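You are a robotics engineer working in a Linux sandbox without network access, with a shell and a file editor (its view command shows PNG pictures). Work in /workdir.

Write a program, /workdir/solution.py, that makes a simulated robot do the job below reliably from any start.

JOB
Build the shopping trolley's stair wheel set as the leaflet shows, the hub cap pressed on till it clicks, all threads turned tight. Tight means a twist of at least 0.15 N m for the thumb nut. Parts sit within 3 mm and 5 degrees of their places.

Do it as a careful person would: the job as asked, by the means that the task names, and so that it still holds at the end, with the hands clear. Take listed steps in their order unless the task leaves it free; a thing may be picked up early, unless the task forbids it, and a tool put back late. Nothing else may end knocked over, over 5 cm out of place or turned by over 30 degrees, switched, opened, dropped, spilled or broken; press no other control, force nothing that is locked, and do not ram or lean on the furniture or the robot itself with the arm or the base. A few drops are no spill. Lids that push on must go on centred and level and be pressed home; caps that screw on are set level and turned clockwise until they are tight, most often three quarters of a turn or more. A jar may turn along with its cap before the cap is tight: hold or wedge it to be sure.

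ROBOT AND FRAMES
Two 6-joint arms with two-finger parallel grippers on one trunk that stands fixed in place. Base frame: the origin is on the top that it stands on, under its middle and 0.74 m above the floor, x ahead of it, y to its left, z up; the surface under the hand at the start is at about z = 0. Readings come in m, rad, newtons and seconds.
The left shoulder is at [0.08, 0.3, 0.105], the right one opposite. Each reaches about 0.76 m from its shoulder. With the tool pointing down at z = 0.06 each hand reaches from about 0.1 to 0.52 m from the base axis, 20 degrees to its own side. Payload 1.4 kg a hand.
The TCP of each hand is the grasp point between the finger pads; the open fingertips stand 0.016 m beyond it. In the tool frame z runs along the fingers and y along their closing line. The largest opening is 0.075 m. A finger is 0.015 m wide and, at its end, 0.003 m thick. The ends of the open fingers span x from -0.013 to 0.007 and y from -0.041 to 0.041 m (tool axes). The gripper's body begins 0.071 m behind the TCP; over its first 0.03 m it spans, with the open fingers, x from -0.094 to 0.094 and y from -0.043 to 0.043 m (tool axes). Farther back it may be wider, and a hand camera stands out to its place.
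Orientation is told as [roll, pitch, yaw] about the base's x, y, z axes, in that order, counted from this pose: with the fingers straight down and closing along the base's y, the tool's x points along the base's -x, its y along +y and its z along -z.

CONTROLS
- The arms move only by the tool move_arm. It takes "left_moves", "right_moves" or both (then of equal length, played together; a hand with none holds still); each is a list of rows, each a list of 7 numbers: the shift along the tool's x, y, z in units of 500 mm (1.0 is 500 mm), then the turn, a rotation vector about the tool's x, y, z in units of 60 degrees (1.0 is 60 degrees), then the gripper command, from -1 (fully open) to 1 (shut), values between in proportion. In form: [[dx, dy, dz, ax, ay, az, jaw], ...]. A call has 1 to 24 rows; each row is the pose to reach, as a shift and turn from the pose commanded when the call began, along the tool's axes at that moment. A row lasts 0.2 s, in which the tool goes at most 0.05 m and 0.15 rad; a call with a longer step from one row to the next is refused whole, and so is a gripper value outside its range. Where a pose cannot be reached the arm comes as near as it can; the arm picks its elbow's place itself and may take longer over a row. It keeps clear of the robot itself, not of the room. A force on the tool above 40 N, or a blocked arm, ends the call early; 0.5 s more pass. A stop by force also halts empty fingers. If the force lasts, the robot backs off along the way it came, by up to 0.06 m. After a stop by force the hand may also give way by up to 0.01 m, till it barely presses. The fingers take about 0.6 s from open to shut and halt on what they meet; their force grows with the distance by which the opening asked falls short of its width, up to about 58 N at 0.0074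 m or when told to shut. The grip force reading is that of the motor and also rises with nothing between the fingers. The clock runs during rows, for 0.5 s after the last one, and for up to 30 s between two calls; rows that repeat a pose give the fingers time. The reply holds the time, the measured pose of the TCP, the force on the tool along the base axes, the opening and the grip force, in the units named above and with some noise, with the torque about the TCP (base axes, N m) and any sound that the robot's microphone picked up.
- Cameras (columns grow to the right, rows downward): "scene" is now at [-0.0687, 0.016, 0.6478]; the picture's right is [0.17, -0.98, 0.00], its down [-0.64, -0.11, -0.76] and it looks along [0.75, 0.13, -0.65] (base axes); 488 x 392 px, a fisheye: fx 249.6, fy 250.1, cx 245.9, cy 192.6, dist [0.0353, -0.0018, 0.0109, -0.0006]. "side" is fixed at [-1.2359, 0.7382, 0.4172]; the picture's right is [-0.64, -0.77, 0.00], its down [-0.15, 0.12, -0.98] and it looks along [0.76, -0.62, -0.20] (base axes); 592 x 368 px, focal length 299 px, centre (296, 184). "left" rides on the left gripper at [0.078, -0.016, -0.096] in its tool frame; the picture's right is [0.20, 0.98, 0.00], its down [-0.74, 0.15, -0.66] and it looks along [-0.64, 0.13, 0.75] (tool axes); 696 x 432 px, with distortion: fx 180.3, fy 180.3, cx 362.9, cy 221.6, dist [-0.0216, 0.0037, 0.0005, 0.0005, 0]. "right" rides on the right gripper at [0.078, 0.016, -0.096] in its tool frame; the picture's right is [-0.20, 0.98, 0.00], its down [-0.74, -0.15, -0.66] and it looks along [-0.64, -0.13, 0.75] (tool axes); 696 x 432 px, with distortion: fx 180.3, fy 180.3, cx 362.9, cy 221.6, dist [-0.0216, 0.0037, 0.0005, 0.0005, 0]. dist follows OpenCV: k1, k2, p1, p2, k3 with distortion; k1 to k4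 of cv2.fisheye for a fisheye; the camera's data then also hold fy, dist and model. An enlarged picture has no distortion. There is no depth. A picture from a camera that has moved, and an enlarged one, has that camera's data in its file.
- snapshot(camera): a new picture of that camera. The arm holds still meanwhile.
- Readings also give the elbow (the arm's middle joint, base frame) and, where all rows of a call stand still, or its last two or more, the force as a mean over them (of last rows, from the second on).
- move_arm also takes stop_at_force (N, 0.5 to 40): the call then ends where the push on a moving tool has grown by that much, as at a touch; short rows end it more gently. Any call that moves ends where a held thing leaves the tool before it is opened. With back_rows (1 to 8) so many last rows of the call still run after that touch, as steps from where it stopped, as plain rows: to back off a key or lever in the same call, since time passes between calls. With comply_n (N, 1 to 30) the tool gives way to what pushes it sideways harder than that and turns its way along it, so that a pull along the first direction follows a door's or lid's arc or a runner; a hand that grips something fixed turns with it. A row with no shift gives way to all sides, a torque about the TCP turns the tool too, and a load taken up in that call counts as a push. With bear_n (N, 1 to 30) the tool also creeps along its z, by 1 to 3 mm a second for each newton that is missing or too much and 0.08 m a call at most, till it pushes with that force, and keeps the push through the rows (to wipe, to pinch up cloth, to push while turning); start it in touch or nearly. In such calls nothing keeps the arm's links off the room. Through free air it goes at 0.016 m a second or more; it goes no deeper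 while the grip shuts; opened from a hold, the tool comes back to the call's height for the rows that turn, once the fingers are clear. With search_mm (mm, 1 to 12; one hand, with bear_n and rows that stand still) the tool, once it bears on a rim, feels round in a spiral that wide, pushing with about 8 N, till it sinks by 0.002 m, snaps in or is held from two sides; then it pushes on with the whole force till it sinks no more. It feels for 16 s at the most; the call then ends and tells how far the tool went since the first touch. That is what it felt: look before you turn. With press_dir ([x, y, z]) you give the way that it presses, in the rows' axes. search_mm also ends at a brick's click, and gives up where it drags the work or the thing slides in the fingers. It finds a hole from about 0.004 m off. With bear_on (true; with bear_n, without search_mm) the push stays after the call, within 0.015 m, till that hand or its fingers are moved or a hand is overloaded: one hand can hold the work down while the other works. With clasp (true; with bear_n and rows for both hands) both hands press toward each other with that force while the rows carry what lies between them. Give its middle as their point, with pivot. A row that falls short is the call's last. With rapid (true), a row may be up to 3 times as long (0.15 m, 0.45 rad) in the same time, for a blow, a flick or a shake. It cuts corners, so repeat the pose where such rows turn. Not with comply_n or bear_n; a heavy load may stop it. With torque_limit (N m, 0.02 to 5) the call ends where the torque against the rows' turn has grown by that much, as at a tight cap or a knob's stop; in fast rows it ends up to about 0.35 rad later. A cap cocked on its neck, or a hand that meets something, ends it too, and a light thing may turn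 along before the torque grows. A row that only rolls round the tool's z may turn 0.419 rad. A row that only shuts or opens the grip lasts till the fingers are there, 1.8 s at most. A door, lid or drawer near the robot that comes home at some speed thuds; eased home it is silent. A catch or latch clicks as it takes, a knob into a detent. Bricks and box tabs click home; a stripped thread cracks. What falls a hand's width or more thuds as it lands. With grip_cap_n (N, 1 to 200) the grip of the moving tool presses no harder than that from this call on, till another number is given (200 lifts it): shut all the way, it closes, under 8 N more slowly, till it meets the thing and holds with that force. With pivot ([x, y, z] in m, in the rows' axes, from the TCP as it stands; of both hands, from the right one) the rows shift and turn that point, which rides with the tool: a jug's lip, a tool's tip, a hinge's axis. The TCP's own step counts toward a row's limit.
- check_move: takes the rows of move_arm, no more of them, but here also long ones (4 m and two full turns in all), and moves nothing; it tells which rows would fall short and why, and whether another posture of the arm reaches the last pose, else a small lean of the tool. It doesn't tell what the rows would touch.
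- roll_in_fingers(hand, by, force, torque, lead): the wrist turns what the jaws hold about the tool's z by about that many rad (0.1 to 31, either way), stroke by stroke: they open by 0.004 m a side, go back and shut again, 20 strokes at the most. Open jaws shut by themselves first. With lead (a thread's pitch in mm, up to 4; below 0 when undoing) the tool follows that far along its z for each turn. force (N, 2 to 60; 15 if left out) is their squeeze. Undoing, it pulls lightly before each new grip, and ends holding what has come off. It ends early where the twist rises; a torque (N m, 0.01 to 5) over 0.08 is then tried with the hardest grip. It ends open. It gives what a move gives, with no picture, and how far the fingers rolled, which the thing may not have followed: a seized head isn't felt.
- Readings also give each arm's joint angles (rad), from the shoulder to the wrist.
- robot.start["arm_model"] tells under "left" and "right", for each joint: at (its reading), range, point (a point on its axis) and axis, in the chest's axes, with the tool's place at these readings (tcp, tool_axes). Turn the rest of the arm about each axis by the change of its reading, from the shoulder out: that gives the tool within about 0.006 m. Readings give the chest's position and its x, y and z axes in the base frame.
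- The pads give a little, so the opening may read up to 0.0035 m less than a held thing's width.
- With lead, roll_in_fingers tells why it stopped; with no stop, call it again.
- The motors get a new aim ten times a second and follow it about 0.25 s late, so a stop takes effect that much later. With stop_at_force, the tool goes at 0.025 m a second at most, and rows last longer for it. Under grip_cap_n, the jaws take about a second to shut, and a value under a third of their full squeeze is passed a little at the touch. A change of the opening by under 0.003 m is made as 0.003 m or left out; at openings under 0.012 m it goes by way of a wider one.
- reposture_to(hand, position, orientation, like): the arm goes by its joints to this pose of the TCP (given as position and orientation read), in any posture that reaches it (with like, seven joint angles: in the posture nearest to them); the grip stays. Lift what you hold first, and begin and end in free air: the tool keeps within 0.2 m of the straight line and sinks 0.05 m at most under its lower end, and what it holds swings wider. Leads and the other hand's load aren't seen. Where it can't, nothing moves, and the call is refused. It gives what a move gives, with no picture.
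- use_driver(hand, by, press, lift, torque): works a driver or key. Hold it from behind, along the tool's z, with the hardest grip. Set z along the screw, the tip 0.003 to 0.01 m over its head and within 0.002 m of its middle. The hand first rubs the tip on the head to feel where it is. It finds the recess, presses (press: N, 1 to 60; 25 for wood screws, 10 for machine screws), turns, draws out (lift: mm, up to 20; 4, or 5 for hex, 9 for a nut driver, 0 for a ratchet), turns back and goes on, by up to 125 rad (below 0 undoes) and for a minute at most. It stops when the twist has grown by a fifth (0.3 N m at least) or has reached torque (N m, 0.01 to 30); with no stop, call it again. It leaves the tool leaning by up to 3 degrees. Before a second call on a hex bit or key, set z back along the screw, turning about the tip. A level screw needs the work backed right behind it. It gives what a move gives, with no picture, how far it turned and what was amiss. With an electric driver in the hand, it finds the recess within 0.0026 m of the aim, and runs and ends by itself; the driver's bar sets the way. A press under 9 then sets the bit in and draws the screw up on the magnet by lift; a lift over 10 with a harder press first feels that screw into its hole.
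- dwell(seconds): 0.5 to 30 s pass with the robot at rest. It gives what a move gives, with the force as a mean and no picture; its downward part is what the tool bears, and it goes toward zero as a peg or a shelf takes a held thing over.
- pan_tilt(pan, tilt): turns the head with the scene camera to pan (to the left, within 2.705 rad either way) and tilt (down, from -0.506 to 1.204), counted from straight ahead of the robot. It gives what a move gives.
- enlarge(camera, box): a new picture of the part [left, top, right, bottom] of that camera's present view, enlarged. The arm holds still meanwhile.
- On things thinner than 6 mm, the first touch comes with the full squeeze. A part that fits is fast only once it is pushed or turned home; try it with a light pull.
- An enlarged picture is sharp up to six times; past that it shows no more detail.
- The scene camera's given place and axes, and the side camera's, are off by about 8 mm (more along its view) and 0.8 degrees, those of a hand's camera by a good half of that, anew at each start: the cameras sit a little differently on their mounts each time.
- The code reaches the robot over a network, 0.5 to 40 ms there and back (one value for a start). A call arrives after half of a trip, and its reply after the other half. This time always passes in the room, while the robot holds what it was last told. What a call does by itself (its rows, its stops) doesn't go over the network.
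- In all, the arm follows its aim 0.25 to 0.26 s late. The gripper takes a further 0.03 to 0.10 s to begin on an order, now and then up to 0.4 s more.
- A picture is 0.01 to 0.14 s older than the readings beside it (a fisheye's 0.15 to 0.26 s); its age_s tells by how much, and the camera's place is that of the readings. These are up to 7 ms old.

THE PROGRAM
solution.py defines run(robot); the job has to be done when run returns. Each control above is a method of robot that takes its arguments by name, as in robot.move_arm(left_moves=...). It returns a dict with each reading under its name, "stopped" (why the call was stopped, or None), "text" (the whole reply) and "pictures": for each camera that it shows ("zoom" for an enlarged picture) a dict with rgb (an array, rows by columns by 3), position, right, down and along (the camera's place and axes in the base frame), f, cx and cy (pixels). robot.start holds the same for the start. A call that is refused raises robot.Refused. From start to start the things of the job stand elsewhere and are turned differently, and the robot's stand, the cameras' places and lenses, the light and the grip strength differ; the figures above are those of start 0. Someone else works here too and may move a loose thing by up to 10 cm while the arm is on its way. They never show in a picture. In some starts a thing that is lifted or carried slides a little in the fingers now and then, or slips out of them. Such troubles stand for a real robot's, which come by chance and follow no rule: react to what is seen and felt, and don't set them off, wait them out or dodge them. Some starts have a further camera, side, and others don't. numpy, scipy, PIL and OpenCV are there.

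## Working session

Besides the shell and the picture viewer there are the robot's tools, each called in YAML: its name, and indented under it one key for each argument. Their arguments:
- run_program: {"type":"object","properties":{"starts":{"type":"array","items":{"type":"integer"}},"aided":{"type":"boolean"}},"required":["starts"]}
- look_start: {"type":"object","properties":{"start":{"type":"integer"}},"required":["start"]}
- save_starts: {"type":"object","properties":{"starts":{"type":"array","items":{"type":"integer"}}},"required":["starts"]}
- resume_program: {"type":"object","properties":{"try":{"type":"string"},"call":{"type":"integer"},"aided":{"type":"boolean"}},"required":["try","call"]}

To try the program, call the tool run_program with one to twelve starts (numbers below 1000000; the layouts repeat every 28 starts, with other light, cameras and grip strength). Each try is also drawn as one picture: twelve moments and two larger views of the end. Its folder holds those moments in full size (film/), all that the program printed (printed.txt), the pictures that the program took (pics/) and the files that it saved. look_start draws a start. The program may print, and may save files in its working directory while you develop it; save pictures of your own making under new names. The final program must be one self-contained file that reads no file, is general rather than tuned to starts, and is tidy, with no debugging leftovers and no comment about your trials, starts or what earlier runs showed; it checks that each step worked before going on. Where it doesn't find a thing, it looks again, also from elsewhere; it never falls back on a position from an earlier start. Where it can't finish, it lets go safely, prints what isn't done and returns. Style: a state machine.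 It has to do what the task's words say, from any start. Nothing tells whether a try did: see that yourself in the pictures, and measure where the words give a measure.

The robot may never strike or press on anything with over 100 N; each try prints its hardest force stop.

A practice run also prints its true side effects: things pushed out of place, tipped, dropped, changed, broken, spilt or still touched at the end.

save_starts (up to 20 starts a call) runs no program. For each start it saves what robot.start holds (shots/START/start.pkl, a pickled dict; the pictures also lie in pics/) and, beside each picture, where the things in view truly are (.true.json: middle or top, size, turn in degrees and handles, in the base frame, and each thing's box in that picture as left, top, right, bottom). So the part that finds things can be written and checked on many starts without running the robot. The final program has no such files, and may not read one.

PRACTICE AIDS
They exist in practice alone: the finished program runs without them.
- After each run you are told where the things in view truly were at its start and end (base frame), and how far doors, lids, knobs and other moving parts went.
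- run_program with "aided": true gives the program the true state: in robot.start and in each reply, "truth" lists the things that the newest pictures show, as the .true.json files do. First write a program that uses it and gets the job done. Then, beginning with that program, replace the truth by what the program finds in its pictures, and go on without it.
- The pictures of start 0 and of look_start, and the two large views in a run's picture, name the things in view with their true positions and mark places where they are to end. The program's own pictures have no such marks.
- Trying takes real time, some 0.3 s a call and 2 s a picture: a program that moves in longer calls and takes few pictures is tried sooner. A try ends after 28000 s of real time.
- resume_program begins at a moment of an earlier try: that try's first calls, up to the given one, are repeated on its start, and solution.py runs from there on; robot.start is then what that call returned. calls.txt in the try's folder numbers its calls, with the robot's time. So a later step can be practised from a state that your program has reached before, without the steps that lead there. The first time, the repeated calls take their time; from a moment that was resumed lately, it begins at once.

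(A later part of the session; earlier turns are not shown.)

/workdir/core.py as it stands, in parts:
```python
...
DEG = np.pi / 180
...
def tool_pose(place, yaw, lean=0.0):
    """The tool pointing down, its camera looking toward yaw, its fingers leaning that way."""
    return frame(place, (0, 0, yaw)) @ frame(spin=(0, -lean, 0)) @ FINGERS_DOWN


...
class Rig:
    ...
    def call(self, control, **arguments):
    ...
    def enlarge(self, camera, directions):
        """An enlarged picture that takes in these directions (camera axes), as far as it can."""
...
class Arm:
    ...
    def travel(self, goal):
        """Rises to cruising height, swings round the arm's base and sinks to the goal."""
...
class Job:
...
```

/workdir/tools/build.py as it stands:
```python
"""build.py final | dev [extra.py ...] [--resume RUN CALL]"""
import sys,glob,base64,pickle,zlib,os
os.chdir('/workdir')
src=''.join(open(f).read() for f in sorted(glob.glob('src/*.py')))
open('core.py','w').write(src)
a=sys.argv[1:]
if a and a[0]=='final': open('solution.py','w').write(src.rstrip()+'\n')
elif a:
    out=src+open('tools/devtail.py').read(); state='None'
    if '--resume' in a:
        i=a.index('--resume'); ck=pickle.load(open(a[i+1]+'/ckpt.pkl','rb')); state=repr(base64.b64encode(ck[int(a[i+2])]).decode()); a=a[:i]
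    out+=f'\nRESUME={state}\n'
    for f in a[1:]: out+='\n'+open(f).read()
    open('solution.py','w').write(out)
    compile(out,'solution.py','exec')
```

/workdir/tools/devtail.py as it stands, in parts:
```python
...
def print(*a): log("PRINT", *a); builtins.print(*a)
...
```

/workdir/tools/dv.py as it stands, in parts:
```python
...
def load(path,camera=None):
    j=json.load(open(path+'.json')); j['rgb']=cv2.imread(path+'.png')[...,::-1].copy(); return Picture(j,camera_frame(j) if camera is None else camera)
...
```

View /workdir/view/a.png

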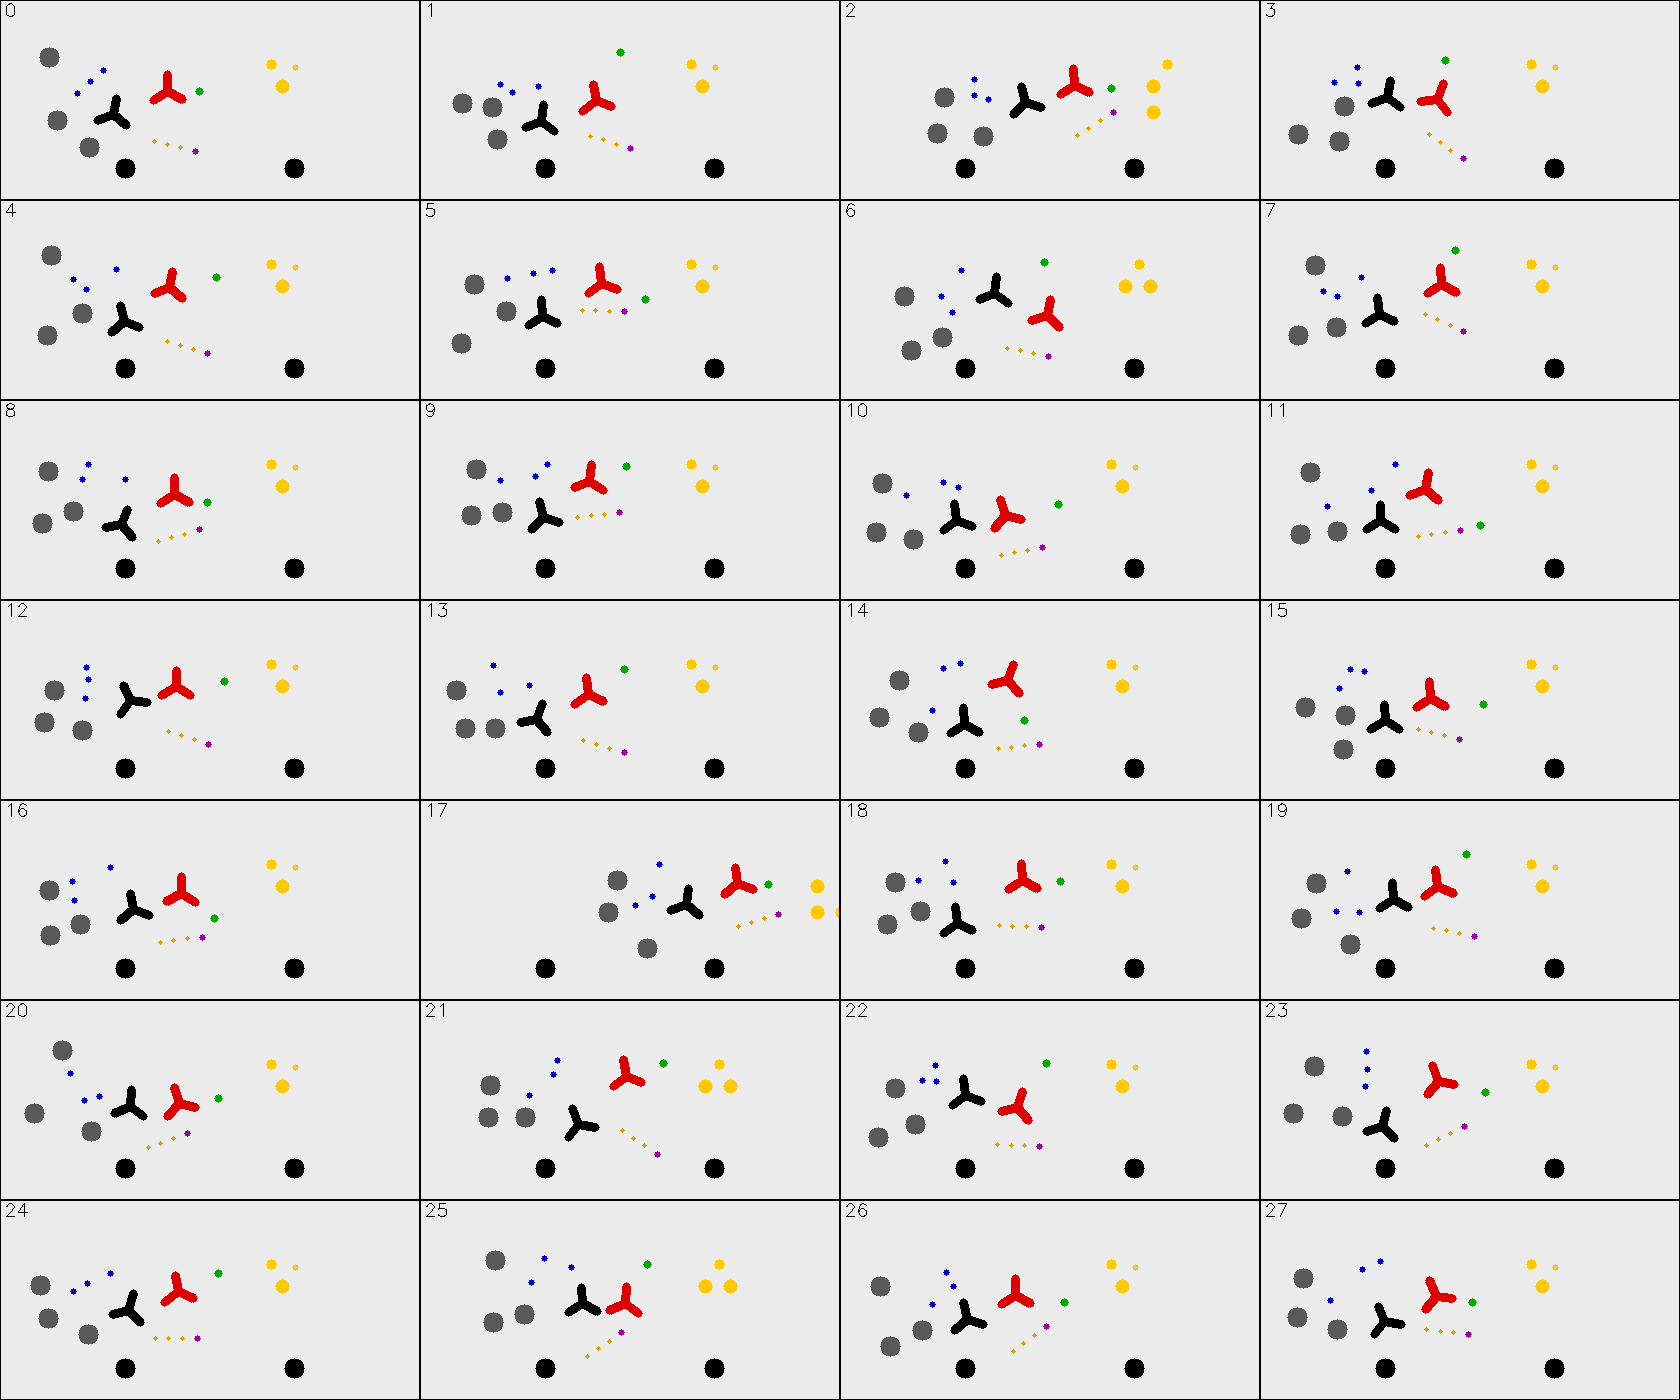

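```bash
cd /workdir && ls runs/004_start0/pics runs/005_start0/pics runs/014_start0/pics | grep png | tr '\n' ' '; echo; tail -30 runs/004_start0/solution.py; cat runs/004_start0/calls.txt | tr '\n' ';'; tail -22 runs/005_start0/solution.py
```

```text
000_left.png 000_right.png 000_scene.png 000_side.png 003_scene.png 004_zoom.png 005_zoom.png 006_zoom.png 007_zoom.png 008_zoom.png 009_zoom.png 010_zoom.png 011_zoom.png 012_zoom.png 013_zoom.png 014_zoom.png 000_left.png 000_right.png 000_scene.png 000_side.png 003_left.png 004_zoom.png 005_zoom.png 185_zoom.png 187_zoom.png 188_zoom.png 190_zoom.png 192_zoom.png 194_zoom.png 197_zoom.png 199_zoom.png 201_zoom.png 203_zoom.png 205_zoom.png 207_zoom.png 209_zoom.png 211_zoom.png 214_zoom.png 216_zoom.png 
import numpy as np, cv2
from scipy.spatial.transform import Rotation as Rot
R0=np.diag([-1.,1,-1])
def run(robot):
    print(robot.start.keys())
    s=robot.start
    r=robot.reposture_to(hand='left',position=[0.0,0.58,0.14],orientation=[0,0,1.78])
    print(r['text'])
    r=robot.pan_tilt(pan=0.3,tilt=0.7)
    print(r['text'], list(r['pictures']))
    r=robot.snapshot(camera='scene')
    print(r['text'])
    p=r['pictures']['scene']
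    def proj(X):
        d=np.array(X)-p['position']; c=np.array([d@p['right'],d@p['down'],d@p['along']])
        uv,_=cv2.fisheye.projectPoints(c.reshape(1,1,3),np.zeros(3),np.zeros(3),np.array([[p['f'],0,p['cx']],[0,p['fy'],p['cy']],[0,0,1]]),p['dist'])
        return uv.ravel()
    u,v=proj([0.55,0.19,0.08])
    print(u,v)
    for box in ([u-85,v-60,u+85,v+60],[u-80,v-55,u,v+5],[u-5,v-55,u+75,v+5],[u-80,v-5,u,v+55],[u-5,v-5,u+75,v+55]):
        r=robot.enlarge(camera='scene',box=[int(b) for b in box])
        z=r['pictures']['zoom']
        print({k:(w if k!='rgb' else w.shape) for k,w in z.items()})
    for X in ([0.265,0.342,0.03],[0.349,0.152,0.01],[0.14,0.125,0.03],[0.134,0.43,0.02],[0.368,0.426,0.01],[0.335,0.037,0.01]):
        u,v=proj(X)
        r=robot.enlarge(camera='scene',box=[int(b) for b in [u-40,v-32,u+40,v+32]])
    print(r['text'])
1 1.9 s reposture_to;2 3.0 s pan_tilt;3 3.0 s snapshot;4 3.0 s enlarge;5 3.1 s enlarge;6 3.1 s enlarge;7 3.1 s enlarge;8 3.2 s enlarge;9 3.2 s enlarge;10 3.2 s enlarge;11 3.2 s enlarge;12 3.3 s enlarge;13 3.3 s enlarge;14 3.3 s enlarge;def run(robot):
    np.set_printoptions(precision=4,suppress=True,linewidth=200)
    def call(name,**k):
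        r=getattr(robot,name)(**k)
        LOG.append((name,k,{a:b for a,b in r.items() if a!='pictures'},{c:{a:b for a,b in p.items() if a!='rgb'} for c,p in r['pictures'].items()}))
        return r
    def show(tag,r):
        print(tag,r['t'],np.array(r['left_position'])*1000,r['left_orientation'],r['left_joint angles'],r['left_wrist_force'],r['stopped'],list(r['pictures']))
    r=call('reposture_to',hand='left',position=[0.28,0.33,0.11],orientation=[0,0,0]); show('rep',r)
    r=call('dwell',seconds=1); show('dw',r)
    r=call('snapshot',camera='left')
    print({k:v for k,v in r.items() if k not in('pictures',)})
    r=call('enlarge',camera='left',box=[263,120,463,320])
    r=call('enlarge',camera='left',box=[305,150,421,266])
    for ax in range(3):
        for sg in (1,-1,-1,1):
            for k in range(5):
                row=[0]*6+[-1]; row[ax]=sg*0.001/0.5
                r=call('move_arm',left_moves=[row]); show(f'{ax} {sg}',r)
    print(r['text'])
    r=call('dwell',seconds=3); show('dw',r)
    pickle.dump(LOG,open('log.pkl','wb'))
```

```bash
cd /workdir && grep -v "fit " runs/018_start5/dev.txt | cut -c1-200 | sed -n 1,45p; tail -3 runs/018_start5/dev.txt; tail -45 runs/018_start5/solution.py | cut -c1-220 | grep -v "^RESUME"
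```

```text
[374 0s] STATE screw thumb nut
[374 0s] foot [-0.34  0.61 62.77  0.43 -0.04  0.04] push 9.5
[375 366s]     move_arm 8  [305.6 316.3  80.6] F [1.9, 0.1, 3.0] M [-0.09, 0.0, 0.04] w 24.9 25.7  
[375 366s]   lack [-0.61  0.15  2.47  0.16  0.39  0.63]
[376 368s]     move_arm 7  [306.4 317.1  78.7] F [1.2, 0.8, 2.8] M [-0.11, 0.06, 0.04] w 24.6 32.1  
[376 368s]   lack [-1.22 -0.38  2.17 -0.07  0.44  0.65]
[376 368s] TOTAL 1.6052454352014283
[377 369s]     move_arm 1  [306.4 317.   78.6] F [2.8, -0.4, 1.0] M [0.0, 0.02, 0.04] w 37.8 0.1  
[378 372s]     move_arm 12  [303.9 314.   81.4] F [2.9, -0.2, 0.6] M [0.06, 0.09, 0.01] w 37.8 0.0  
[378 372s]   lack [ 0.33 -1.49 -0.17  0.12  0.21 -0.58]
[379 372s] NUT HEIGHT 63.01
[379 372s]   NUT [0.306, 0.317, 0.072] 105.0 0 [0.063, 0.08] AXLE [0.262, 0.314, 0.032] -87.0
[380 376s]     move_arm 12  [306.8 312.5  79.9] F [3.7, 1.5, 1.1] M [-0.03, 0.03, -0.08] w 37.8 0.0  
[380 376s]   lack [ 0.06 -0.72 -0.69  0.09  0.07 -0.54]
[381 377s]     move_arm 2  [306.3 313.4  80. ] F [1.4, 0.0, -0.2] M [0.0, 0.0, -0.03] w 37.8 0.1  
[382 379s]     move_arm 1 {'grip_cap_n': 15} [306.9 313.8  80.1] F [1.8, -1.0, -0.1] M [0.03, 0.03, 0.03] w 25.2 13.2  
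[383 382s]     move_arm 12  [306.6 314.2  80.5] F [2.8, 1.8, 2.0] M [-0.12, 0.0, 0.07] w 24.9 12.1  
[383 382s]   lack [ 1.44  0.69  1.38  0.52 -0.23  0.51]
[384 385s]     move_arm 12  [305.9 316.4  77.7] F [3.7, -0.9, 3.6] M [0.0, 0.06, 0.06] w 24.9 11.7  
[384 385s]   lack [0.09 1.02 1.02 0.55 0.06 0.56]
[384 385s] TOTAL 4.805245435201428
[385 386s]     move_arm 1  [305.5 316.2  76.9] F [1.0, 0.1, 0.5] M [-0.04, 0.05, 0.03] w 37.8 0.1  
[386 388s]     move_arm 12  [304.5 314.7  81. ] F [2.3, -1.2, 1.0] M [-0.02, 0.04, -0.07] w 37.8 0.1  
[386 388s]   lack [ 0.44 -1.36 -0.7   0.16  0.09 -0.35]
[387 388s] NUT HEIGHT 62.30
[387 388s]   NUT [0.306, 0.317, 0.071] -73.0 0 [0.062, 0.079] AXLE [0.261, 0.314, 0.032] -87.0
[388 392s]     move_arm 12  [306.1 313.4  79.4] F [3.9, 1.1, 1.8] M [0.01, 0.04, -0.03] w 37.8 0.0  
[388 392s]   lack [ 0.22  0.33 -0.77  0.13 -0.05 -0.42]
[389 394s]     move_arm 1 {'grip_cap_n': 15} [306.6 313.4  79.2] F [0.6, 0.4, -0.2] M [0.01, -0.06, 0.02] w 24.9 10.6  
[390 397s]     move_arm 12  [306.  313.7  79.8] F [2.8, 0.6, 1.0] M [0.07, 0.0, 0.09] w 24.9 10.1  
[390 397s]   lack [ 1.92  0.58  1.08  0.47 -0.57  0.63]
[391 400s]     move_arm 12  [305.5 315.6  76.9] F [3.9, -0.1, 2.7] M [-0.09, 0.2, 0.05] w 24.9 10.0  
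[391 400s]   lack [0.   1.8  0.66 0.58 0.23 0.38]
[391 400s] TOTAL 8.005245435201427
[392 401s]     move_arm 1  [305.5 315.8  76.7] F [-0.2, -0.6, 0.3] M [0.02, 0.0, 0.04] w 37.8 0.0  
[393 404s]     move_arm 12  [303.1 315.1  80.3] F [0.3, -0.8, -0.6] M [0.04, -0.06, -0.05] w 37.8 0.0  
[393 404s]   lack [-0.28 -2.09 -1.01 -0.    0.18 -0.3 ]
[394 404s] NUT HEIGHT 61.70
[394 404s]   NUT [0.305, 0.317, 0.07] 107.0 0 [0.062, 0.079] AXLE [0.261, 0.314, 0.032] -87.0
[395 407s]     move_arm 12  [305.4 312.5  78.6] F [4.2, 2.2, 0.6] M [-0.05, -0.03, -0.04] w 37.8 0.1  
[395 407s]   lack [ 0.33 -0.17 -1.17  0.09  0.07 -0.54]
[396 408s]     move_arm 2  [305.3 312.8  78.7] F [0.8, -0.3, -0.1] M [0.02, 0.03, -0.03] w 37.8 0.1  
[397 409s]     move_arm 2  [304.4 312.7  80.6] F [0.2, 0.2, -0.2] M [0.01, -0.02, -0.01] w 37.8 0.0  
[398 411s]     move_arm 1 {'grip_cap_n': 15} [305.7 312.8  80.8] F [0.5, -0.7, -0.3] M [0.05, -0.04, 0.01] w 24.9 10.8  
[399 414s]     move_arm 12  [304.7 313.9  81.1] F [-2.0, 1.3, 1.3] M [-0.04, -0.08, 0.07] w 24.9 9.5  
[468 550s]     move_arm 12  [300.  310.6  73.7] F [3.9, 1.4, 1.2] M [-0.03, 0.01, -0.02] w 37.8 0.0  
[468 550s]   lack [ 2.   -1.62 -0.41  0.07 -0.04 -0.59]
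[468 550s] cpu 8.962698615 real 450.2801034450531 calls 94
_look = Arm.look
def _look2(self, points, border=6.0):
    p = _look(self, points, border); job = _D.job
    mine = [t for t in job.loose if not (t is job.part and job.held is not None)]
    for t in truth_things(_D.truth):
        same = [m for m in mine if m.kind is t.kind]
        if same and abs(t.pose[2, 3] - t.kind.stand) < 2 and t.kind in (OUTER_PLATE, HUB_CAP, SPACER_TUBE) and apart(same[0].pose, t.pose) > 20 and apart(t.pose, job.axle.pose) > 30:
            log("MOVED", t.kind.name); same[0].pose = t.pose
    return p
Arm.look = _look2

DEV_BUDGET=120; DEV_MINUTES=20
def nut_truth():
    for t in _D.truth:
        if t["name"] == "thumb nut" and t["centre"][2] > 0.03: r = t
        if t["name"] == "axle plate": a = t
    log("  NUT", r["centre"], r["yaw"], r["tilt"], r["foot_top_z"], "AXLE", a["centre"], a["yaw"]); return r, a
def nut_height(self):
    seat = self.steps[0][1]; part = self.part
    part.pose = self.axle.pose @ raised(seat, self.nut - 56)
    picture = self.sight(self.axle, 4)
    found = fit([picture], part.body, self.axle.pose @ raised(seat, self.nut - 56), six_of(0.2, 2, 0.5, 0.01), six_of(0, 3, 0, 0), hiders=self.hiders(picture, part))
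    self.nut = (inv(self.axle.pose) @ found.pose)[2, 3]; log("NUT HEIGHT %.2f" % self.nut)
def screw(self):
    arm = self.arm; part = self.part; seat = self.steps[0][1]
    bearing = arm.bearing(self.axle.pose @ seat); self.nut = self.foot()[1]; yaw = self.yaw; total = 0; held = self.held
    def turn(a, b, h0, h1, **o):
        n = int(np.ceil(abs(a - b) / 0.146)); reads = [arm.read_for(self.seat_pose(held, y, h))[0] for y, h in zip(np.linspace(a, b, n + 1), np.linspace(h0, h1, n + 1))][1:]
        first = arm.paced([arm.aim, arm.read_for(self.seat_pose(held, a, h0))[0]], 6.0)
        r = arm.play(first + reads, **o)
        lack = inv(self.seat_pose(held, b, h1) @ held) @ arm.tool @ held; log("  lack", six(lack))
    for k in range(12):
        n = 2
        ys = np.linspace(yaw, bearing - 1.6, n + 1)
        for a, b in zip(ys, ys[1:]): turn(a, b, self.nut - 2.5, self.nut - 2.5)
        total += yaw - ys[-1]; log("TOTAL", total)
        arm.jaws(38); self.held = None
        turn(bearing - 1.6, bearing, self.nut, self.nut)
        nut_height(self); t, a = nut_truth()
        turn(bearing, bearing + 1.6, self.nut, self.nut); self.yaw = yaw = bearing + 1.6
        if t["foot_top_z"][0] <= 0.0565 or abs(a["yaw"] + 87) > 6: break
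        arm.settle(self.seat_pose(held, yaw, self.nut), 0.7, 2)
        arm.jaws(0, grip_cap_n=15)
    return None
Job.screw = screw
```

```bash
cd /workdir && python3 - <<'EOF'
import pickle,numpy as np
s=pickle.load(open('shots/0/start.pkl','rb'))
for h in('left','right'):
    m=s['arm_model'][h]; print(h,np.round(m['range'],2).tolist()); print(np.round(m['point'],3).tolist(), m['axis'])
for n in range(28):
    s=pickle.load(open(f'shots/{n}/start.pkl','rb')); p=s['pictures']['scene']
    print(n,s['head pan, tilt'],np.round(p['position'],3),round(p['f']),p['rgb'].shape,np.round(s['left_position'],2),np.round(s['right_position'],2),np.round(s['chest position'],3), s['pictures']['left']['rgb'].shape)
EOF
```

```text
left [[-2.58, 3.02], [-1.54, 2.06], [0.0, 0.0], [0.03, 3.05], [-1.54, 1.54], [0.03, 3.11], [-2.06, 2.06]]
[[0.06, 0.3, -0.041], [0.08, 0.3, 0.0], [0.08, 0.3, 0.0], [0.194, 0.299, 0.238], [0.447, 0.297, 0.243], [0.484, 0.297, 0.168], [0.444, 0.297, 0.133]] [[0.0, 0.0, -1.0], [0.0069, 1.0, 0.0], [0.0, 0.0, 0.0], [0.0069, 1.0, 0.0], [0.0069, 1.0, 0.0], [0.9996, -0.0069, -0.0285], [0.0285, 0.0081, 0.9996]]
right [[-2.58, 3.02], [-1.54, 2.06], [0.0, 0.0], [0.03, 3.05], [-1.54, 1.54], [0.03, 3.11], [-2.06, 2.06]]
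[[0.06, -0.3, -0.041], [0.08, -0.3, 0.0], [0.08, -0.3, 0.0], [0.198, -0.299, 0.236], [0.45, -0.297, 0.251], [0.487, -0.297, 0.176], [0.446, -0.297, 0.142]] [[0.0, 0.0, 1.0], [-0.007, 1.0, 0.0], [0.0, 0.0, 0.0], [-0.007, 1.0, 0.0], [-0.007, 1.0, 0.0], [-0.9995, -0.007, 0.0313], [-0.0314, 0.0047, -0.9995]]
0 [0.175, 0.705] [-0.069  0.016  0.648] 250 (392, 488, 3) [0.4  0.3  0.11] [ 0.4  -0.3   0.12] [-0.    -0.     0.105] (432, 696, 3)
1 [0.691, 0.956] [-0.1    0.05   0.626] 250 (392, 488, 3) [0.39 0.3  0.11] [ 0.4  -0.3   0.12] [-0.    -0.     0.105] (432, 696, 3)
2 [0.002, 1.19] [-0.1   0.    0.61] 250 (392, 488, 3) [0.39 0.3  0.11] [ 0.4  -0.3   0.12] [-0.     0.     0.105] (432, 696, 3)
3 [1.016, 1.124] [-0.125  0.056  0.614] 250 (392, 488, 3) [0.4  0.3  0.11] [ 0.4  -0.3   0.12] [-0.     0.     0.105] (432, 696, 3)
4 [0.942, 0.988] [-0.115  0.062  0.624] 250 (392, 488, 3) [0.19 0.63 0.11] [ 0.4  -0.3   0.12] [-0.    -0.     0.105] (432, 696, 3)
5 [0.836, 1.199] [-0.12   0.044  0.61 ] 250 (392, 488, 3) [0.39 0.3  0.11] [ 0.4  -0.3   0.12] [ 0.    -0.     0.105] (432, 696, 3)
6 [0.532, 1.201] [-0.109  0.03   0.609] 250 (392, 488, 3) [0.4  0.3  0.11] [ 0.4  -0.3   0.12] [-0.     0.     0.105] (432, 696, 3)
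7 [0.288, 1.201] [-0.103  0.017  0.609] 250 (392, 488, 3) [0.4  0.3  0.11] [ 0.4  -0.3   0.12] [-0.     0.     0.105] (432, 696, 3)
8 [0.435, 0.887] [-0.085  0.035  0.632] 250 (392, 488, 3) [0.4  0.3  0.11] [ 0.4  -0.3   0.12] [-0.     0.     0.105] (432, 696, 3)
9 [0.466, 0.642] [-0.075  0.043  0.654] 250 (392, 488, 3) [0.4  0.3  0.11] [ 0.4  -0.3   0.12] [-0.     0.     0.105] (432, 696, 3)
10 [0.768, 1.141] [-0.114  0.045  0.613] 250 (392, 488, 3) [0.4  0.3  0.13] [ 0.4  -0.3   0.13] [-0.    -0.     0.105] (432, 696, 3)
11 [0.56, 0.85] [-0.088  0.045  0.635] 250 (392, 488, 3) [0.4  0.3  0.12] [ 0.4  -0.3   0.12] [-0.     0.     0.105] (432, 696, 3)
12 [0.712, 1.072] [-0.107  0.046  0.618] 250 (392, 488, 3) [0.19 0.63 0.11] [ 0.4  -0.3   0.12] [-0.     0.     0.105] (432, 696, 3)
13 [0.182, 0.717] [-0.069  0.017  0.647] 250 (392, 488, 3) [0.4  0.3  0.11] [ 0.4  -0.3   0.12] [0.    0.    0.105] (432, 696, 3)
14 [0.661, 0.979] [-0.1    0.047  0.624] 250 (392, 488, 3) [0.4  0.3  0.11] [ 0.4  -0.3   0.12] [ 0.    -0.     0.105] (432, 696, 3)
15 [0.403, 1.201] [-0.105  0.023  0.609] 250 (392, 488, 3) [0.39 0.3  0.11] [ 0.4  -0.3   0.12] [-0.     0.     0.105] (432, 696, 3)
16 [0.328, 0.63] [-0.069  0.031  0.655] 250 (392, 488, 3) [0.19 0.63 0.11] [ 0.4  -0.3   0.12] [ 0.    -0.     0.105] (432, 696, 3)
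17 [-0.539, 0.937] [-0.092 -0.041  0.628] 250 (392, 488, 3) [0.4  0.3  0.11] [ 0.19 -0.63  0.12] [-0.    -0.     0.105] (432, 696, 3)
18 [0.473, 1.143] [-0.103  0.029  0.613] 250 (392, 488, 3) [0.4  0.3  0.11] [ 0.4  -0.3   0.12] [ 0.    -0.     0.105] (432, 696, 3)
19 [0.372, 0.902] [-0.084  0.03   0.631] 250 (392, 488, 3) [0.4  0.3  0.11] [ 0.4  -0.3   0.12] [-0.    -0.     0.105] (432, 696, 3)
20 [0.377, 1.201] [-0.104  0.022  0.61 ] 250 (392, 488, 3) [0.19 0.63 0.1 ] [ 0.4  -0.3   0.12] [-0.    -0.     0.105] (432, 696, 3)
21 [0.297, 1.091] [-0.094  0.02   0.616] 250 (392, 488, 3) [0.39 0.3  0.11] [ 0.4  -0.3   0.12] [-0.    -0.     0.105] (432, 696, 3)
22 [0.281, 1.201] [-0.103  0.016  0.609] 250 (392, 488, 3) [0.4  0.3  0.11] [ 0.4  -0.3   0.12] [0.    0.    0.105] (432, 696, 3)
23 [0.962, 1.201] [-0.126  0.049  0.609] 250 (392, 488, 3) [0.4 0.3 0.1] [ 0.4  -0.3   0.12] [ 0.    -0.     0.105] (432, 696, 3)
24 [0.848, 1.101] [-0.115  0.051  0.616] 250 (392, 488, 3) [0.4  0.3  0.12] [ 0.4  -0.3   0.13] [-0.    -0.     0.105] (432, 696, 3)
25 [0.353, 1.115] [-0.097  0.023  0.615] 250 (392, 488, 3) [0.4 0.3 0.1] [ 0.4  -0.3   0.13] [-0.    -0.     0.105] (432, 696, 3)
26 [0.312, 0.934] [-0.084  0.025  0.628] 250 (392, 488, 3) [0.4  0.3  0.12] [ 0.4  -0.3   0.12] [ 0.    -0.     0.105] (432, 696, 3)
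27 [0.953, 0.756] [-0.108  0.074  0.643] 250 (392, 488, 3) [0.4  0.3  0.11] [ 0.4  -0.3   0.12] [-0.     0.     0.105] (432, 696, 3)
```

```bash
cd /workdir && cat > /tmp/xs.py <<'EOF'
def survey(self):
    for arm in self.arms:
        side = np.sign(arm.base[1]); b = side * 130 * DEG
        arm.travel(tool_pose((*(arm.base + 240 * np.array([np.cos(b), np.sin(b)])), 140), b))
    for tilt, pans in ((0.78, (-1.3, -0.65, 0, 0.65, 1.3)), (1.13, (0.9, 0, -0.9))):
        for pan in pans:
            self.rig.call("pan_tilt", pan=pan, tilt=tilt)
            self.rig.enlarge("scene", np.array([(-0.34, -0.34, 1), (0.34, 0.34, 1), (0.34, 0, 1), (-0.34, 0, 1)]))
    self.rig.call("pan_tilt", pan=0, tilt=0.9); r = self.rig.call("snapshot", camera="scene")
    pickle.dump(r.get("truth"), open("truth.pkl", "wb"))
    builtins.print("real", time.time() - _T0, "at", time.strftime("%H:%M:%S"))
Job.survey = survey
EOF
python3 tools/build.py dev /tmp/xs.py
```

```text
(no output)
```

run_program:
  starts: [28,29,30,31,32,36,45,48]
  aided: true

```text
start 28: the program ran to its end; ended at 28 s after 22 calls; force stops 0; side effects: none; picture: runs/023_start28/film.png
truly, at the start (base frame, m): axle plate middle [0.265, 0.342, 0.032], turned -99.0 degrees; spacer tube middle [0.121, 0.052, 0.033], turned 166.0 degrees; brass bush middle [0.157, 0.197, 0.033], turned 166.0 degrees; trolley wheel middle [0.134, 0.43, 0.02], turned 164.0 degrees; brass bush middle [0.145, 0.151, 0.033], turned 166.0 degrees; trolley wheel middle [0.229, 0.543, 0.02], turned 179.0 degrees; brass bush middle [0.134, 0.104, 0.033], turned 166.0 degrees; trolley wheel middle [0.454, 0.572, 0.02], turned -164.0 degrees; outer plate middle [0.349, 0.152, 0.01], turned -88.0 degrees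; thumb nut middle [0.409, 0.379, 0.009], turned -166.0 degrees; thumb nut middle [0.368, 0.426, 0.009], turned -178.0 degrees; thumb nut middle [0.328, 0.475, 0.009], turned 157.0 degrees; hub cap middle [0.335, 0.037, 0.008], turned -156.0 degrees; centre post middle [0.42, -0.305, 0.04], turned 180.0 degrees; flan mould middle [0.35, -0.26, 0.025], turned 180.0 degrees; carrying knob middle [0.43, -0.22, 0.011], turned -180.0 degrees
truly, at the end (base frame, m): axle plate middle [0.265, 0.342, 0.032], turned -99.0 degrees; spacer tube middle [0.121, 0.052, 0.033], turned 166.0 degrees; brass bush middle [0.157, 0.197, 0.033], turned 166.0 degrees; trolley wheel middle [0.134, 0.43, 0.02], turned 164.0 degrees; brass bush middle [0.145, 0.151, 0.033], turned 166.0 degrees; trolley wheel middle [0.229, 0.543, 0.02], turned 179.0 degrees; brass bush middle [0.134, 0.104, 0.033], turned 166.0 degrees; trolley wheel middle [0.454, 0.572, 0.02], turned -164.0 degrees; outer plate middle [0.349, 0.152, 0.01], turned -88.0 degrees; thumb nut middle [0.409, 0.379, 0.009], turned -166.0 degrees; thumb nut middle [0.368, 0.426, 0.009], turned -178.0 degrees; thumb nut middle [0.328, 0.475, 0.009], turned 157.0 degrees; hub cap middle [0.335, 0.037, 0.008], turned -156.0 degrees; flan carrier base middle [0.31, -0.42, 0.011], turned -90.0 degrees; flan mould middle [0.26, -0.26, 0.025], turned 180.0 degrees
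real 23.55375385284424 at 09:14:58

start 29: the program ran to its end; ended at 29 s after 22 calls; force stops 0; side effects: none; picture: runs/023_start29/film.png
truly, at the start (base frame, m): axle plate middle [0.242, 0.314, 0.032], turned -98.0 degrees; spacer tube middle [0.13, -0.002, 0.033], turned 162.0 degrees; brass bush middle [0.175, 0.141, 0.033], turned 162.0 degrees; trolley wheel middle [0.164, 0.472, 0.02], turned 146.0 degrees; brass bush middle [0.161, 0.095, 0.033], turned 162.0 degrees; trolley wheel middle [0.277, 0.491, 0.02], turned -177.0 degrees; brass bush middle [0.146, 0.049, 0.033], turned 162.0 degrees; trolley wheel middle [0.291, 0.599, 0.02], turned 167.0 degrees; outer plate middle [0.316, 0.123, 0.01], turned -82.0 degrees; thumb nut middle [0.359, 0.464, 0.009], turned 173.0 degrees; thumb nut middle [0.351, 0.328, 0.009], turned -150.0 degrees; thumb nut middle [0.332, 0.419, 0.009], turned -167.0 degrees; hub cap middle [0.475, 0.034, 0.008], turned -172.0 degrees; centre post middle [0.42, -0.305, 0.04], turned 180.0 degrees; flan mould middle [0.35, -0.26, 0.025], turned 180.0 degrees; carrying knob middle [0.43, -0.22, 0.011], turned -180.0 degrees
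truly, at the end (base frame, m): axle plate middle [0.242, 0.314, 0.032], turned -98.0 degrees; spacer tube middle [0.13, -0.002, 0.033], turned 162.0 degrees; brass bush middle [0.175, 0.141, 0.033], turned 162.0 degrees; trolley wheel middle [0.164, 0.472, 0.02], turned 146.0 degrees; brass bush middle [0.161, 0.095, 0.033], turned 162.0 degrees; trolley wheel middle [0.277, 0.491, 0.02], turned -177.0 degrees; brass bush middle [0.146, 0.049, 0.033], turned 162.0 degrees; trolley wheel middle [0.291, 0.599, 0.02], turned 167.0 degrees; outer plate middle [0.316, 0.123, 0.01], turned -82.0 degrees; thumb nut middle [0.359, 0.464, 0.009], turned 173.0 degrees; thumb nut middle [0.351, 0.328, 0.009], turned -150.0 degrees; thumb nut middle [0.332, 0.419, 0.009], turned -167.0 degrees; hub cap middle [0.475, 0.034, 0.008], turned -172.0 degrees; flan carrier base middle [0.31, -0.42, 0.011], turned -90.0 degrees; flan mould middle [0.26, -0.26, 0.025], turned 180.0 degrees
real 25.045911073684692 at 09:15:00

start 30: the program ran to its end; ended at 29 s after 22 calls; force stops 0; side effects: none; picture: runs/023_start30/film.png
truly, at the start (base frame, m): axle plate middle [0.308, 0.09, 0.032], turned -76.0 degrees; spacer tube middle [0.258, -0.225, 0.033], turned -148.0 degrees; brass bush middle [0.177, -0.098, 0.033], turned -148.0 degrees; trolley wheel middle [0.174, 0.236, 0.02], turned -155.0 degrees; brass bush middle [0.203, -0.139, 0.033], turned -148.0 degrees; trolley wheel middle [0.183, 0.403, 0.02], turned -159.0 degrees; brass bush middle [0.229, -0.179, 0.033], turned -148.0 degrees; trolley wheel middle [0.312, 0.375, 0.02], turned 165.0 degrees; outer plate middle [0.371, -0.086, 0.01], turned -87.0 degrees; thumb nut middle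 [0.319, 0.269, 0.009], turned 148.0 degrees; thumb nut middle [0.304, 0.219, 0.009], turned 165.0 degrees; thumb nut middle [0.376, 0.27, 0.009], turned 176.0 degrees; hub cap middle [0.346, -0.218, 0.008], turned -168.0 degrees; flan mould middle [0.35, -0.37, 0.025], turned 180.0 degrees; carrying knob middle [0.43, -0.42, 0.011], turned -180.0 degrees; flan mould middle [0.26, -0.37, 0.025], turned 180.0 degrees
truly, at the end (base frame, m): axle plate middle [0.308, 0.09, 0.032], turned -76.0 degrees; spacer tube middle [0.258, -0.225, 0.033], turned -148.0 degrees; brass bush middle [0.177, -0.098, 0.033], turned -148.0 degrees; trolley wheel middle [0.174, 0.236, 0.02], turned -155.0 degrees; brass bush middle [0.203, -0.139, 0.033], turned -148.0 degrees; trolley wheel middle [0.183, 0.403, 0.02], turned -159.0 degrees; brass bush middle [0.229, -0.179, 0.033], turned -148.0 degrees; trolley wheel middle [0.312, 0.375, 0.02], turned 165.0 degrees; outer plate middle [0.371, -0.086, 0.01], turned -87.0 degrees; thumb nut middle [0.319, 0.269, 0.009], turned 148.0 degrees; thumb nut middle [0.304, 0.219, 0.009], turned 165.0 degrees; thumb nut middle [0.376, 0.27, 0.009], turned 176.0 degrees; hub cap middle [0.346, -0.218, 0.008], turned -168.0 degrees; flan mould middle [0.26, -0.46, 0.025], turned 180.0 degrees; flan mould middle [0.26, -0.37, 0.025], turned 180.0 degrees; flan carrier base middle [0.31, -0.62, 0.011], turned -90.0 degrees
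real 25.46791958808899 at 09:15:10

start 31: the program ran to its end; ended at 29 s after 22 calls; force stops 0; side effects: none; picture: runs/023_start31/film.png
truly, at the start (base frame, m): axle plate middle [0.329, 0.292, 0.032], turned -99.0 degrees; spacer tube middle [0.094, 0.023, 0.033], turned 145.0 degrees; brass bush middle [0.18, 0.146, 0.033], turned 145.0 degrees; trolley wheel middle [0.155, 0.465, 0.02], turned 158.0 degrees; brass bush middle [0.153, 0.107, 0.033], turned 145.0 degrees; trolley wheel middle [0.181, 0.614, 0.02], turned -175.0 degrees; brass bush middle [0.125, 0.068, 0.033], turned 145.0 degrees; trolley wheel middle [0.281, 0.448, 0.02], turned -175.0 degrees; outer plate middle [0.321, 0.112, 0.01], turned -112.0 degrees; thumb nut middle [0.366, 0.484, 0.009], turned 171.0 degrees; thumb nut middle [0.364, 0.398, 0.009], turned -175.0 degrees; thumb nut middle [0.421, 0.401, 0.009], turned -151.0 degrees; hub cap middle [0.446, 0.087, 0.008], turned -150.0 degrees; centre post middle [0.42, -0.305, 0.04], turned 180.0 degrees; flan mould middle [0.35, -0.26, 0.025], turned 180.0 degrees; carrying knob middle [0.43, -0.22, 0.011], turned -180.0 degrees
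truly, at the end (base frame, m): axle plate middle [0.329, 0.292, 0.032], turned -99.0 degrees; spacer tube middle [0.094, 0.023, 0.033], turned 145.0 degrees; brass bush middle [0.18, 0.146, 0.033], turned 145.0 degrees; trolley wheel middle [0.155, 0.465, 0.02], turned 158.0 degrees; brass bush middle [0.153, 0.107, 0.033], turned 145.0 degrees; trolley wheel middle [0.181, 0.614, 0.02], turned -175.0 degrees; brass bush middle [0.125, 0.068, 0.033], turned 145.0 degrees; trolley wheel middle [0.281, 0.448, 0.02], turned -175.0 degrees; outer plate middle [0.321, 0.112, 0.01], turned -112.0 degrees; thumb nut middle [0.366, 0.484, 0.009], turned 171.0 degrees; thumb nut middle [0.364, 0.398, 0.009], turned -175.0 degrees; thumb nut middle [0.421, 0.401, 0.009], turned -151.0 degrees; hub cap middle [0.446, 0.087, 0.008], turned -150.0 degrees; flan carrier base middle [0.31, -0.42, 0.011], turned -90.0 degrees; flan mould middle [0.26, -0.26, 0.025], turned 180.0 degrees
real 25.920056343078613 at 09:15:00

start 32: the program ran to its end; ended at 28 s after 22 calls; force stops 0; side effects: none; picture: runs/023_start32/film.png
truly, at the start (base frame, m): axle plate middle [0.241, 0.31, 0.032], turned -79.0 degrees; spacer tube middle [0.111, 0.008, 0.033], turned 163.0 degrees; brass bush middle [0.155, 0.152, 0.033], turned 163.0 degrees; trolley wheel middle [0.255, 0.454, 0.02], turned 154.0 degrees; brass bush middle [0.141, 0.106, 0.033], turned 163.0 degrees; trolley wheel middle [0.176, 0.582, 0.02], turned -150.0 degrees; brass bush middle [0.127, 0.06, 0.033], turned 163.0 degrees; trolley wheel middle [0.462, 0.565, 0.02], turned 160.0 degrees; outer plate middle [0.362, 0.141, 0.01], turned -100.0 degrees; thumb nut middle [0.378,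 0.489, 0.009], turned -149.0 degrees; thumb nut middle [0.34, 0.441, 0.009], turned 169.0 degrees; thumb nut middle [0.414, 0.335, 0.009], turned 175.0 degrees; hub cap middle [0.383, -0.024, 0.008], turned -162.0 degrees; centre post middle [0.42, -0.305, 0.04], turned 180.0 degrees; flan mould middle [0.35, -0.26, 0.025], turned 180.0 degrees; carrying knob middle [0.43, -0.22, 0.011], turned -180.0 degrees
truly, at the end (base frame, m): axle plate middle [0.241, 0.31, 0.032], turned -79.0 degrees; spacer tube middle [0.111, 0.008, 0.033], turned 163.0 degrees; brass bush middle [0.155, 0.152, 0.033], turned 163.0 degrees; trolley wheel middle [0.255, 0.454, 0.02], turned 154.0 degrees; brass bush middle [0.141, 0.106, 0.033], turned 163.0 degrees; trolley wheel middle [0.176, 0.582, 0.02], turned -150.0 degrees; brass bush middle [0.127, 0.06, 0.033], turned 163.0 degrees; trolley wheel middle [0.462, 0.565, 0.02], turned 160.0 degrees; outer plate middle [0.362, 0.141, 0.01], turned -100.0 degrees; thumb nut middle [0.378, 0.489, 0.009], turned -149.0 degrees; thumb nut middle [0.34, 0.441, 0.009], turned 169.0 degrees; thumb nut middle [0.414, 0.335, 0.009], turned 175.0 degrees; hub cap middle [0.383, -0.024, 0.008], turned -162.0 degrees; flan carrier base middle [0.31, -0.42, 0.011], turned -90.0 degrees; flan mould middle [0.26, -0.26, 0.025], turned 180.0 degrees
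real 25.074689388275146 at 09:15:12

start 36: the program ran to its end; ended at 29 s after 22 calls; force stops 0; side effects: none; picture: runs/023_start36/film.png
truly, at the start (base frame, m): axle plate middle [0.229, 0.309, 0.032], turned -111.0 degrees; spacer tube middle [0.197, 0.039, 0.033], turned -164.0 degrees; brass bush middle [0.156, 0.183, 0.033], turned -164.0 degrees; trolley wheel middle [0.263, 0.488, 0.02], turned -178.0 degrees; brass bush middle [0.169, 0.137, 0.033], turned -164.0 degrees; trolley wheel middle [0.219, 0.598, 0.02], turned -160.0 degrees; brass bush middle [0.182, 0.091, 0.033], turned -164.0 degrees; trolley wheel middle [0.406, 0.576, 0.02], turned 179.0 degrees; outer plate middle [0.338, 0.126, 0.01], turned -89.0 degrees; thumb nut middle [0.376, 0.455, 0.009], turned -168.0 degrees; thumb nut middle [0.377, 0.301, 0.009], turned -174.0 degrees; thumb nut middle [0.43, 0.434, 0.009], turned 168.0 degrees; hub cap middle [0.294, 0.009, 0.008], turned 143.0 degrees; centre post middle [0.42, -0.305, 0.04], turned 180.0 degrees; flan mould middle [0.35, -0.26, 0.025], turned 180.0 degrees; carrying knob middle [0.43, -0.22, 0.011], turned -180.0 degrees
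truly, at the end (base frame, m): axle plate middle [0.229, 0.309, 0.032], turned -111.0 degrees; spacer tube middle [0.197, 0.039, 0.033], turned -164.0 degrees; brass bush middle [0.156, 0.183, 0.033], turned -164.0 degrees; trolley wheel middle [0.263, 0.488, 0.02], turned -178.0 degrees; brass bush middle [0.169, 0.137, 0.033], turned -164.0 degrees; trolley wheel middle [0.219, 0.598, 0.02], turned -160.0 degrees; brass bush middle [0.182, 0.091, 0.033], turned -164.0 degrees; trolley wheel middle [0.406, 0.576, 0.02], turned 179.0 degrees; outer plate middle [0.338, 0.126, 0.01], turned -89.0 degrees; thumb nut middle [0.376, 0.455, 0.009], turned -168.0 degrees; thumb nut middle [0.377, 0.301, 0.009], turned -174.0 degrees; thumb nut middle [0.43, 0.434, 0.009], turned 168.0 degrees; hub cap middle [0.294, 0.009, 0.008], turned 143.0 degrees; flan carrier base middle [0.31, -0.42, 0.011], turned -90.0 degrees; flan mould middle [0.26, -0.26, 0.025], turned 180.0 degrees
real 24.881480932235718 at 09:14:59

start 45: the program ran to its end; ended at 3 s after 1 calls; force stops 0; side effects: none; picture: runs/023_start45/film.png
truly, at the start (base frame, m): axle plate middle [0.301, -0.203, 0.032], turned -99.0 degrees; spacer tube middle [0.252, -0.531, 0.033], turned -164.0 degrees; brass bush middle [0.21, -0.387, 0.033], turned -164.0 degrees; trolley wheel middle [0.131, -0.061, 0.02], turned -160.0 degrees; brass bush middle [0.223, -0.433, 0.033], turned -164.0 degrees; trolley wheel middle [0.26, 0.077, 0.02], turned 168.0 degrees; brass bush middle [0.237, -0.479, 0.033], turned -164.0 degrees; trolley wheel middle [0.372, 0.045, 0.02], turned 168.0 degrees; outer plate middle [0.376, -0.383, 0.01], turned -81.0 degrees; thumb nut middle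 [0.43, -0.106, 0.009], turned -170.0 degrees; thumb nut middle [0.285, -0.021, 0.009], turned 178.0 degrees; thumb nut middle [0.317, -0.08, 0.009], turned 157.0 degrees; hub cap middle [0.359, -0.494, 0.008], turned -169.0 degrees; flan mould middle [0.26, -0.67, 0.025], turned 180.0 degrees; flan mould middle [0.26, -0.76, 0.025], turned 180.0 degrees; flan mould middle [0.35, -0.67, 0.025], turned 180.0 degrees
truly, at the end (base frame, m): axle plate middle [0.301, -0.203, 0.032], turned -99.0 degrees; spacer tube middle [0.252, -0.531, 0.033], turned -164.0 degrees; brass bush middle [0.21, -0.387, 0.033], turned -164.0 degrees; trolley wheel middle [0.131, -0.061, 0.02], turned -160.0 degrees; brass bush middle [0.223, -0.433, 0.033], turned -164.0 degrees; trolley wheel middle [0.26, 0.077, 0.02], turned 168.0 degrees; brass bush middle [0.237, -0.479, 0.033], turned -164.0 degrees; trolley wheel middle [0.372, 0.045, 0.02], turned 168.0 degrees; outer plate middle [0.376, -0.383, 0.01], turned -81.0 degrees; thumb nut middle [0.43, -0.106, 0.009], turned -170.0 degrees; thumb nut middle [0.285, -0.021, 0.009], turned 178.0 degrees; thumb nut middle [0.317, -0.08, 0.009], turned 157.0 degrees; hub cap middle [0.359, -0.494, 0.008], turned -169.0 degrees; flan mould middle [0.26, -0.67, 0.025], turned 180.0 degrees; flan mould middle [0.26, -0.76, 0.025], turned 180.0 degrees; flan mould middle [0.35, -0.67, 0.025], turned 180.0 degrees

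  File "solution.py", line 849, in run
    state = self.step(state)
  File "solution.py", line 1183, in _dev_step
    return _step(self, state)
  File "solution.py", line 854, in step
    return state()
  File "solution.py", line 1217, in survey
    arm.travel(tool_pose((*(arm.base + 240 * np.array([np.cos(b), np.sin(b)])), 140), b))
    ~~~~~~~~~~^^^^^^^^^^^^^^^^^^^^^^^^^^^^^^^^^^^^^^^^^^^^^^^^^^^^^^^^^^^^^^^^^^^^^^^^^^^
  File "solution.py", line 735, in travel
    self.play(self.paced([self.aim] + reads, 30.0) + reads[-1:])
    ~~~~~~~~~^^^^^^^^^^^^^^^^^^^^^^^^^^^^^^^^^^^^^^^^^^^^^^^^^^^
  File "solution.py", line 691, in play
    raise Trouble(f"the {self.hand} arm stopped short: {reply['stopped'] or 'reach'}")
<run_path>.Trouble: the left arm stopped short: stopped in row 12 (left hand): the arm was blocked (forearm on something outside); the commanded pose is now the measured one

start 48: the program ran to its end; ended at 28 s after 22 calls; force stops 0; side effects: none; picture: runs/023_start48/film.png
truly, at the start (base frame, m): axle plate middle [0.296, 0.284, 0.032], turned -96.0 degrees; spacer tube middle [0.183, 0.079, 0.033], turned -161.0 degrees; brass bush middle [0.133, 0.221, 0.033], turned -161.0 degrees; trolley wheel middle [0.19, 0.422, 0.02], turned 160.0 degrees; brass bush middle [0.149, 0.176, 0.033], turned -161.0 degrees; trolley wheel middle [0.254, 0.627, 0.02], turned 152.0 degrees; brass bush middle [0.165, 0.13, 0.033], turned -161.0 degrees; trolley wheel middle [0.48, 0.528, 0.02], turned 166.0 degrees; outer plate middle [0.304, 0.115, 0.01], turned -73.0 degrees; thumb nut middle [0.316, 0.394, 0.009], turned -147.0 degrees; thumb nut middle [0.3, 0.449, 0.009], turned 165.0 degrees; hub cap middle [0.31, -0.03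, 0.008], turned 178.0 degrees; centre post middle [0.42, -0.305, 0.04], turned 180.0 degrees; flan mould middle [0.35, -0.26, 0.025], turned 180.0 degrees; carrying knob middle [0.43, -0.22, 0.011], turned -180.0 degrees; flan mould middle [0.35, -0.17, 0.025], turned 180.0 degrees
truly, at the end (base frame, m): axle plate middle [0.296, 0.284, 0.032], turned -96.0 degrees; spacer tube middle [0.183, 0.079, 0.033], turned -161.0 degrees; brass bush middle [0.133, 0.221, 0.033], turned -161.0 degrees; trolley wheel middle [0.19, 0.422, 0.02], turned 160.0 degrees; brass bush middle [0.149, 0.176, 0.033], turned -161.0 degrees; trolley wheel middle [0.254, 0.627, 0.02], turned 152.0 degrees; brass bush middle [0.165, 0.13, 0.033], turned -161.0 degrees; trolley wheel middle [0.48, 0.528, 0.02], turned 166.0 degrees; outer plate middle [0.304, 0.115, 0.01], turned -73.0 degrees; thumb nut middle [0.316, 0.394, 0.009], turned -147.0 degrees; thumb nut middle [0.3, 0.449, 0.009], turned 165.0 degrees; thumb nut middle [0.397, 0.498, 0.009], turned -174.0 degrees; hub cap middle [0.31, -0.03, 0.008], turned 178.0 degrees; peg board middle [0.159, 0.147, 0.012], turned -71.0 degrees; flan carrier base middle [0.31, -0.42, 0.011], turned -90.0 degrees; flan mould middle [0.26, -0.26, 0.025], turned 180.0 degrees
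real 24.58119010925293 at 09:15:12
```

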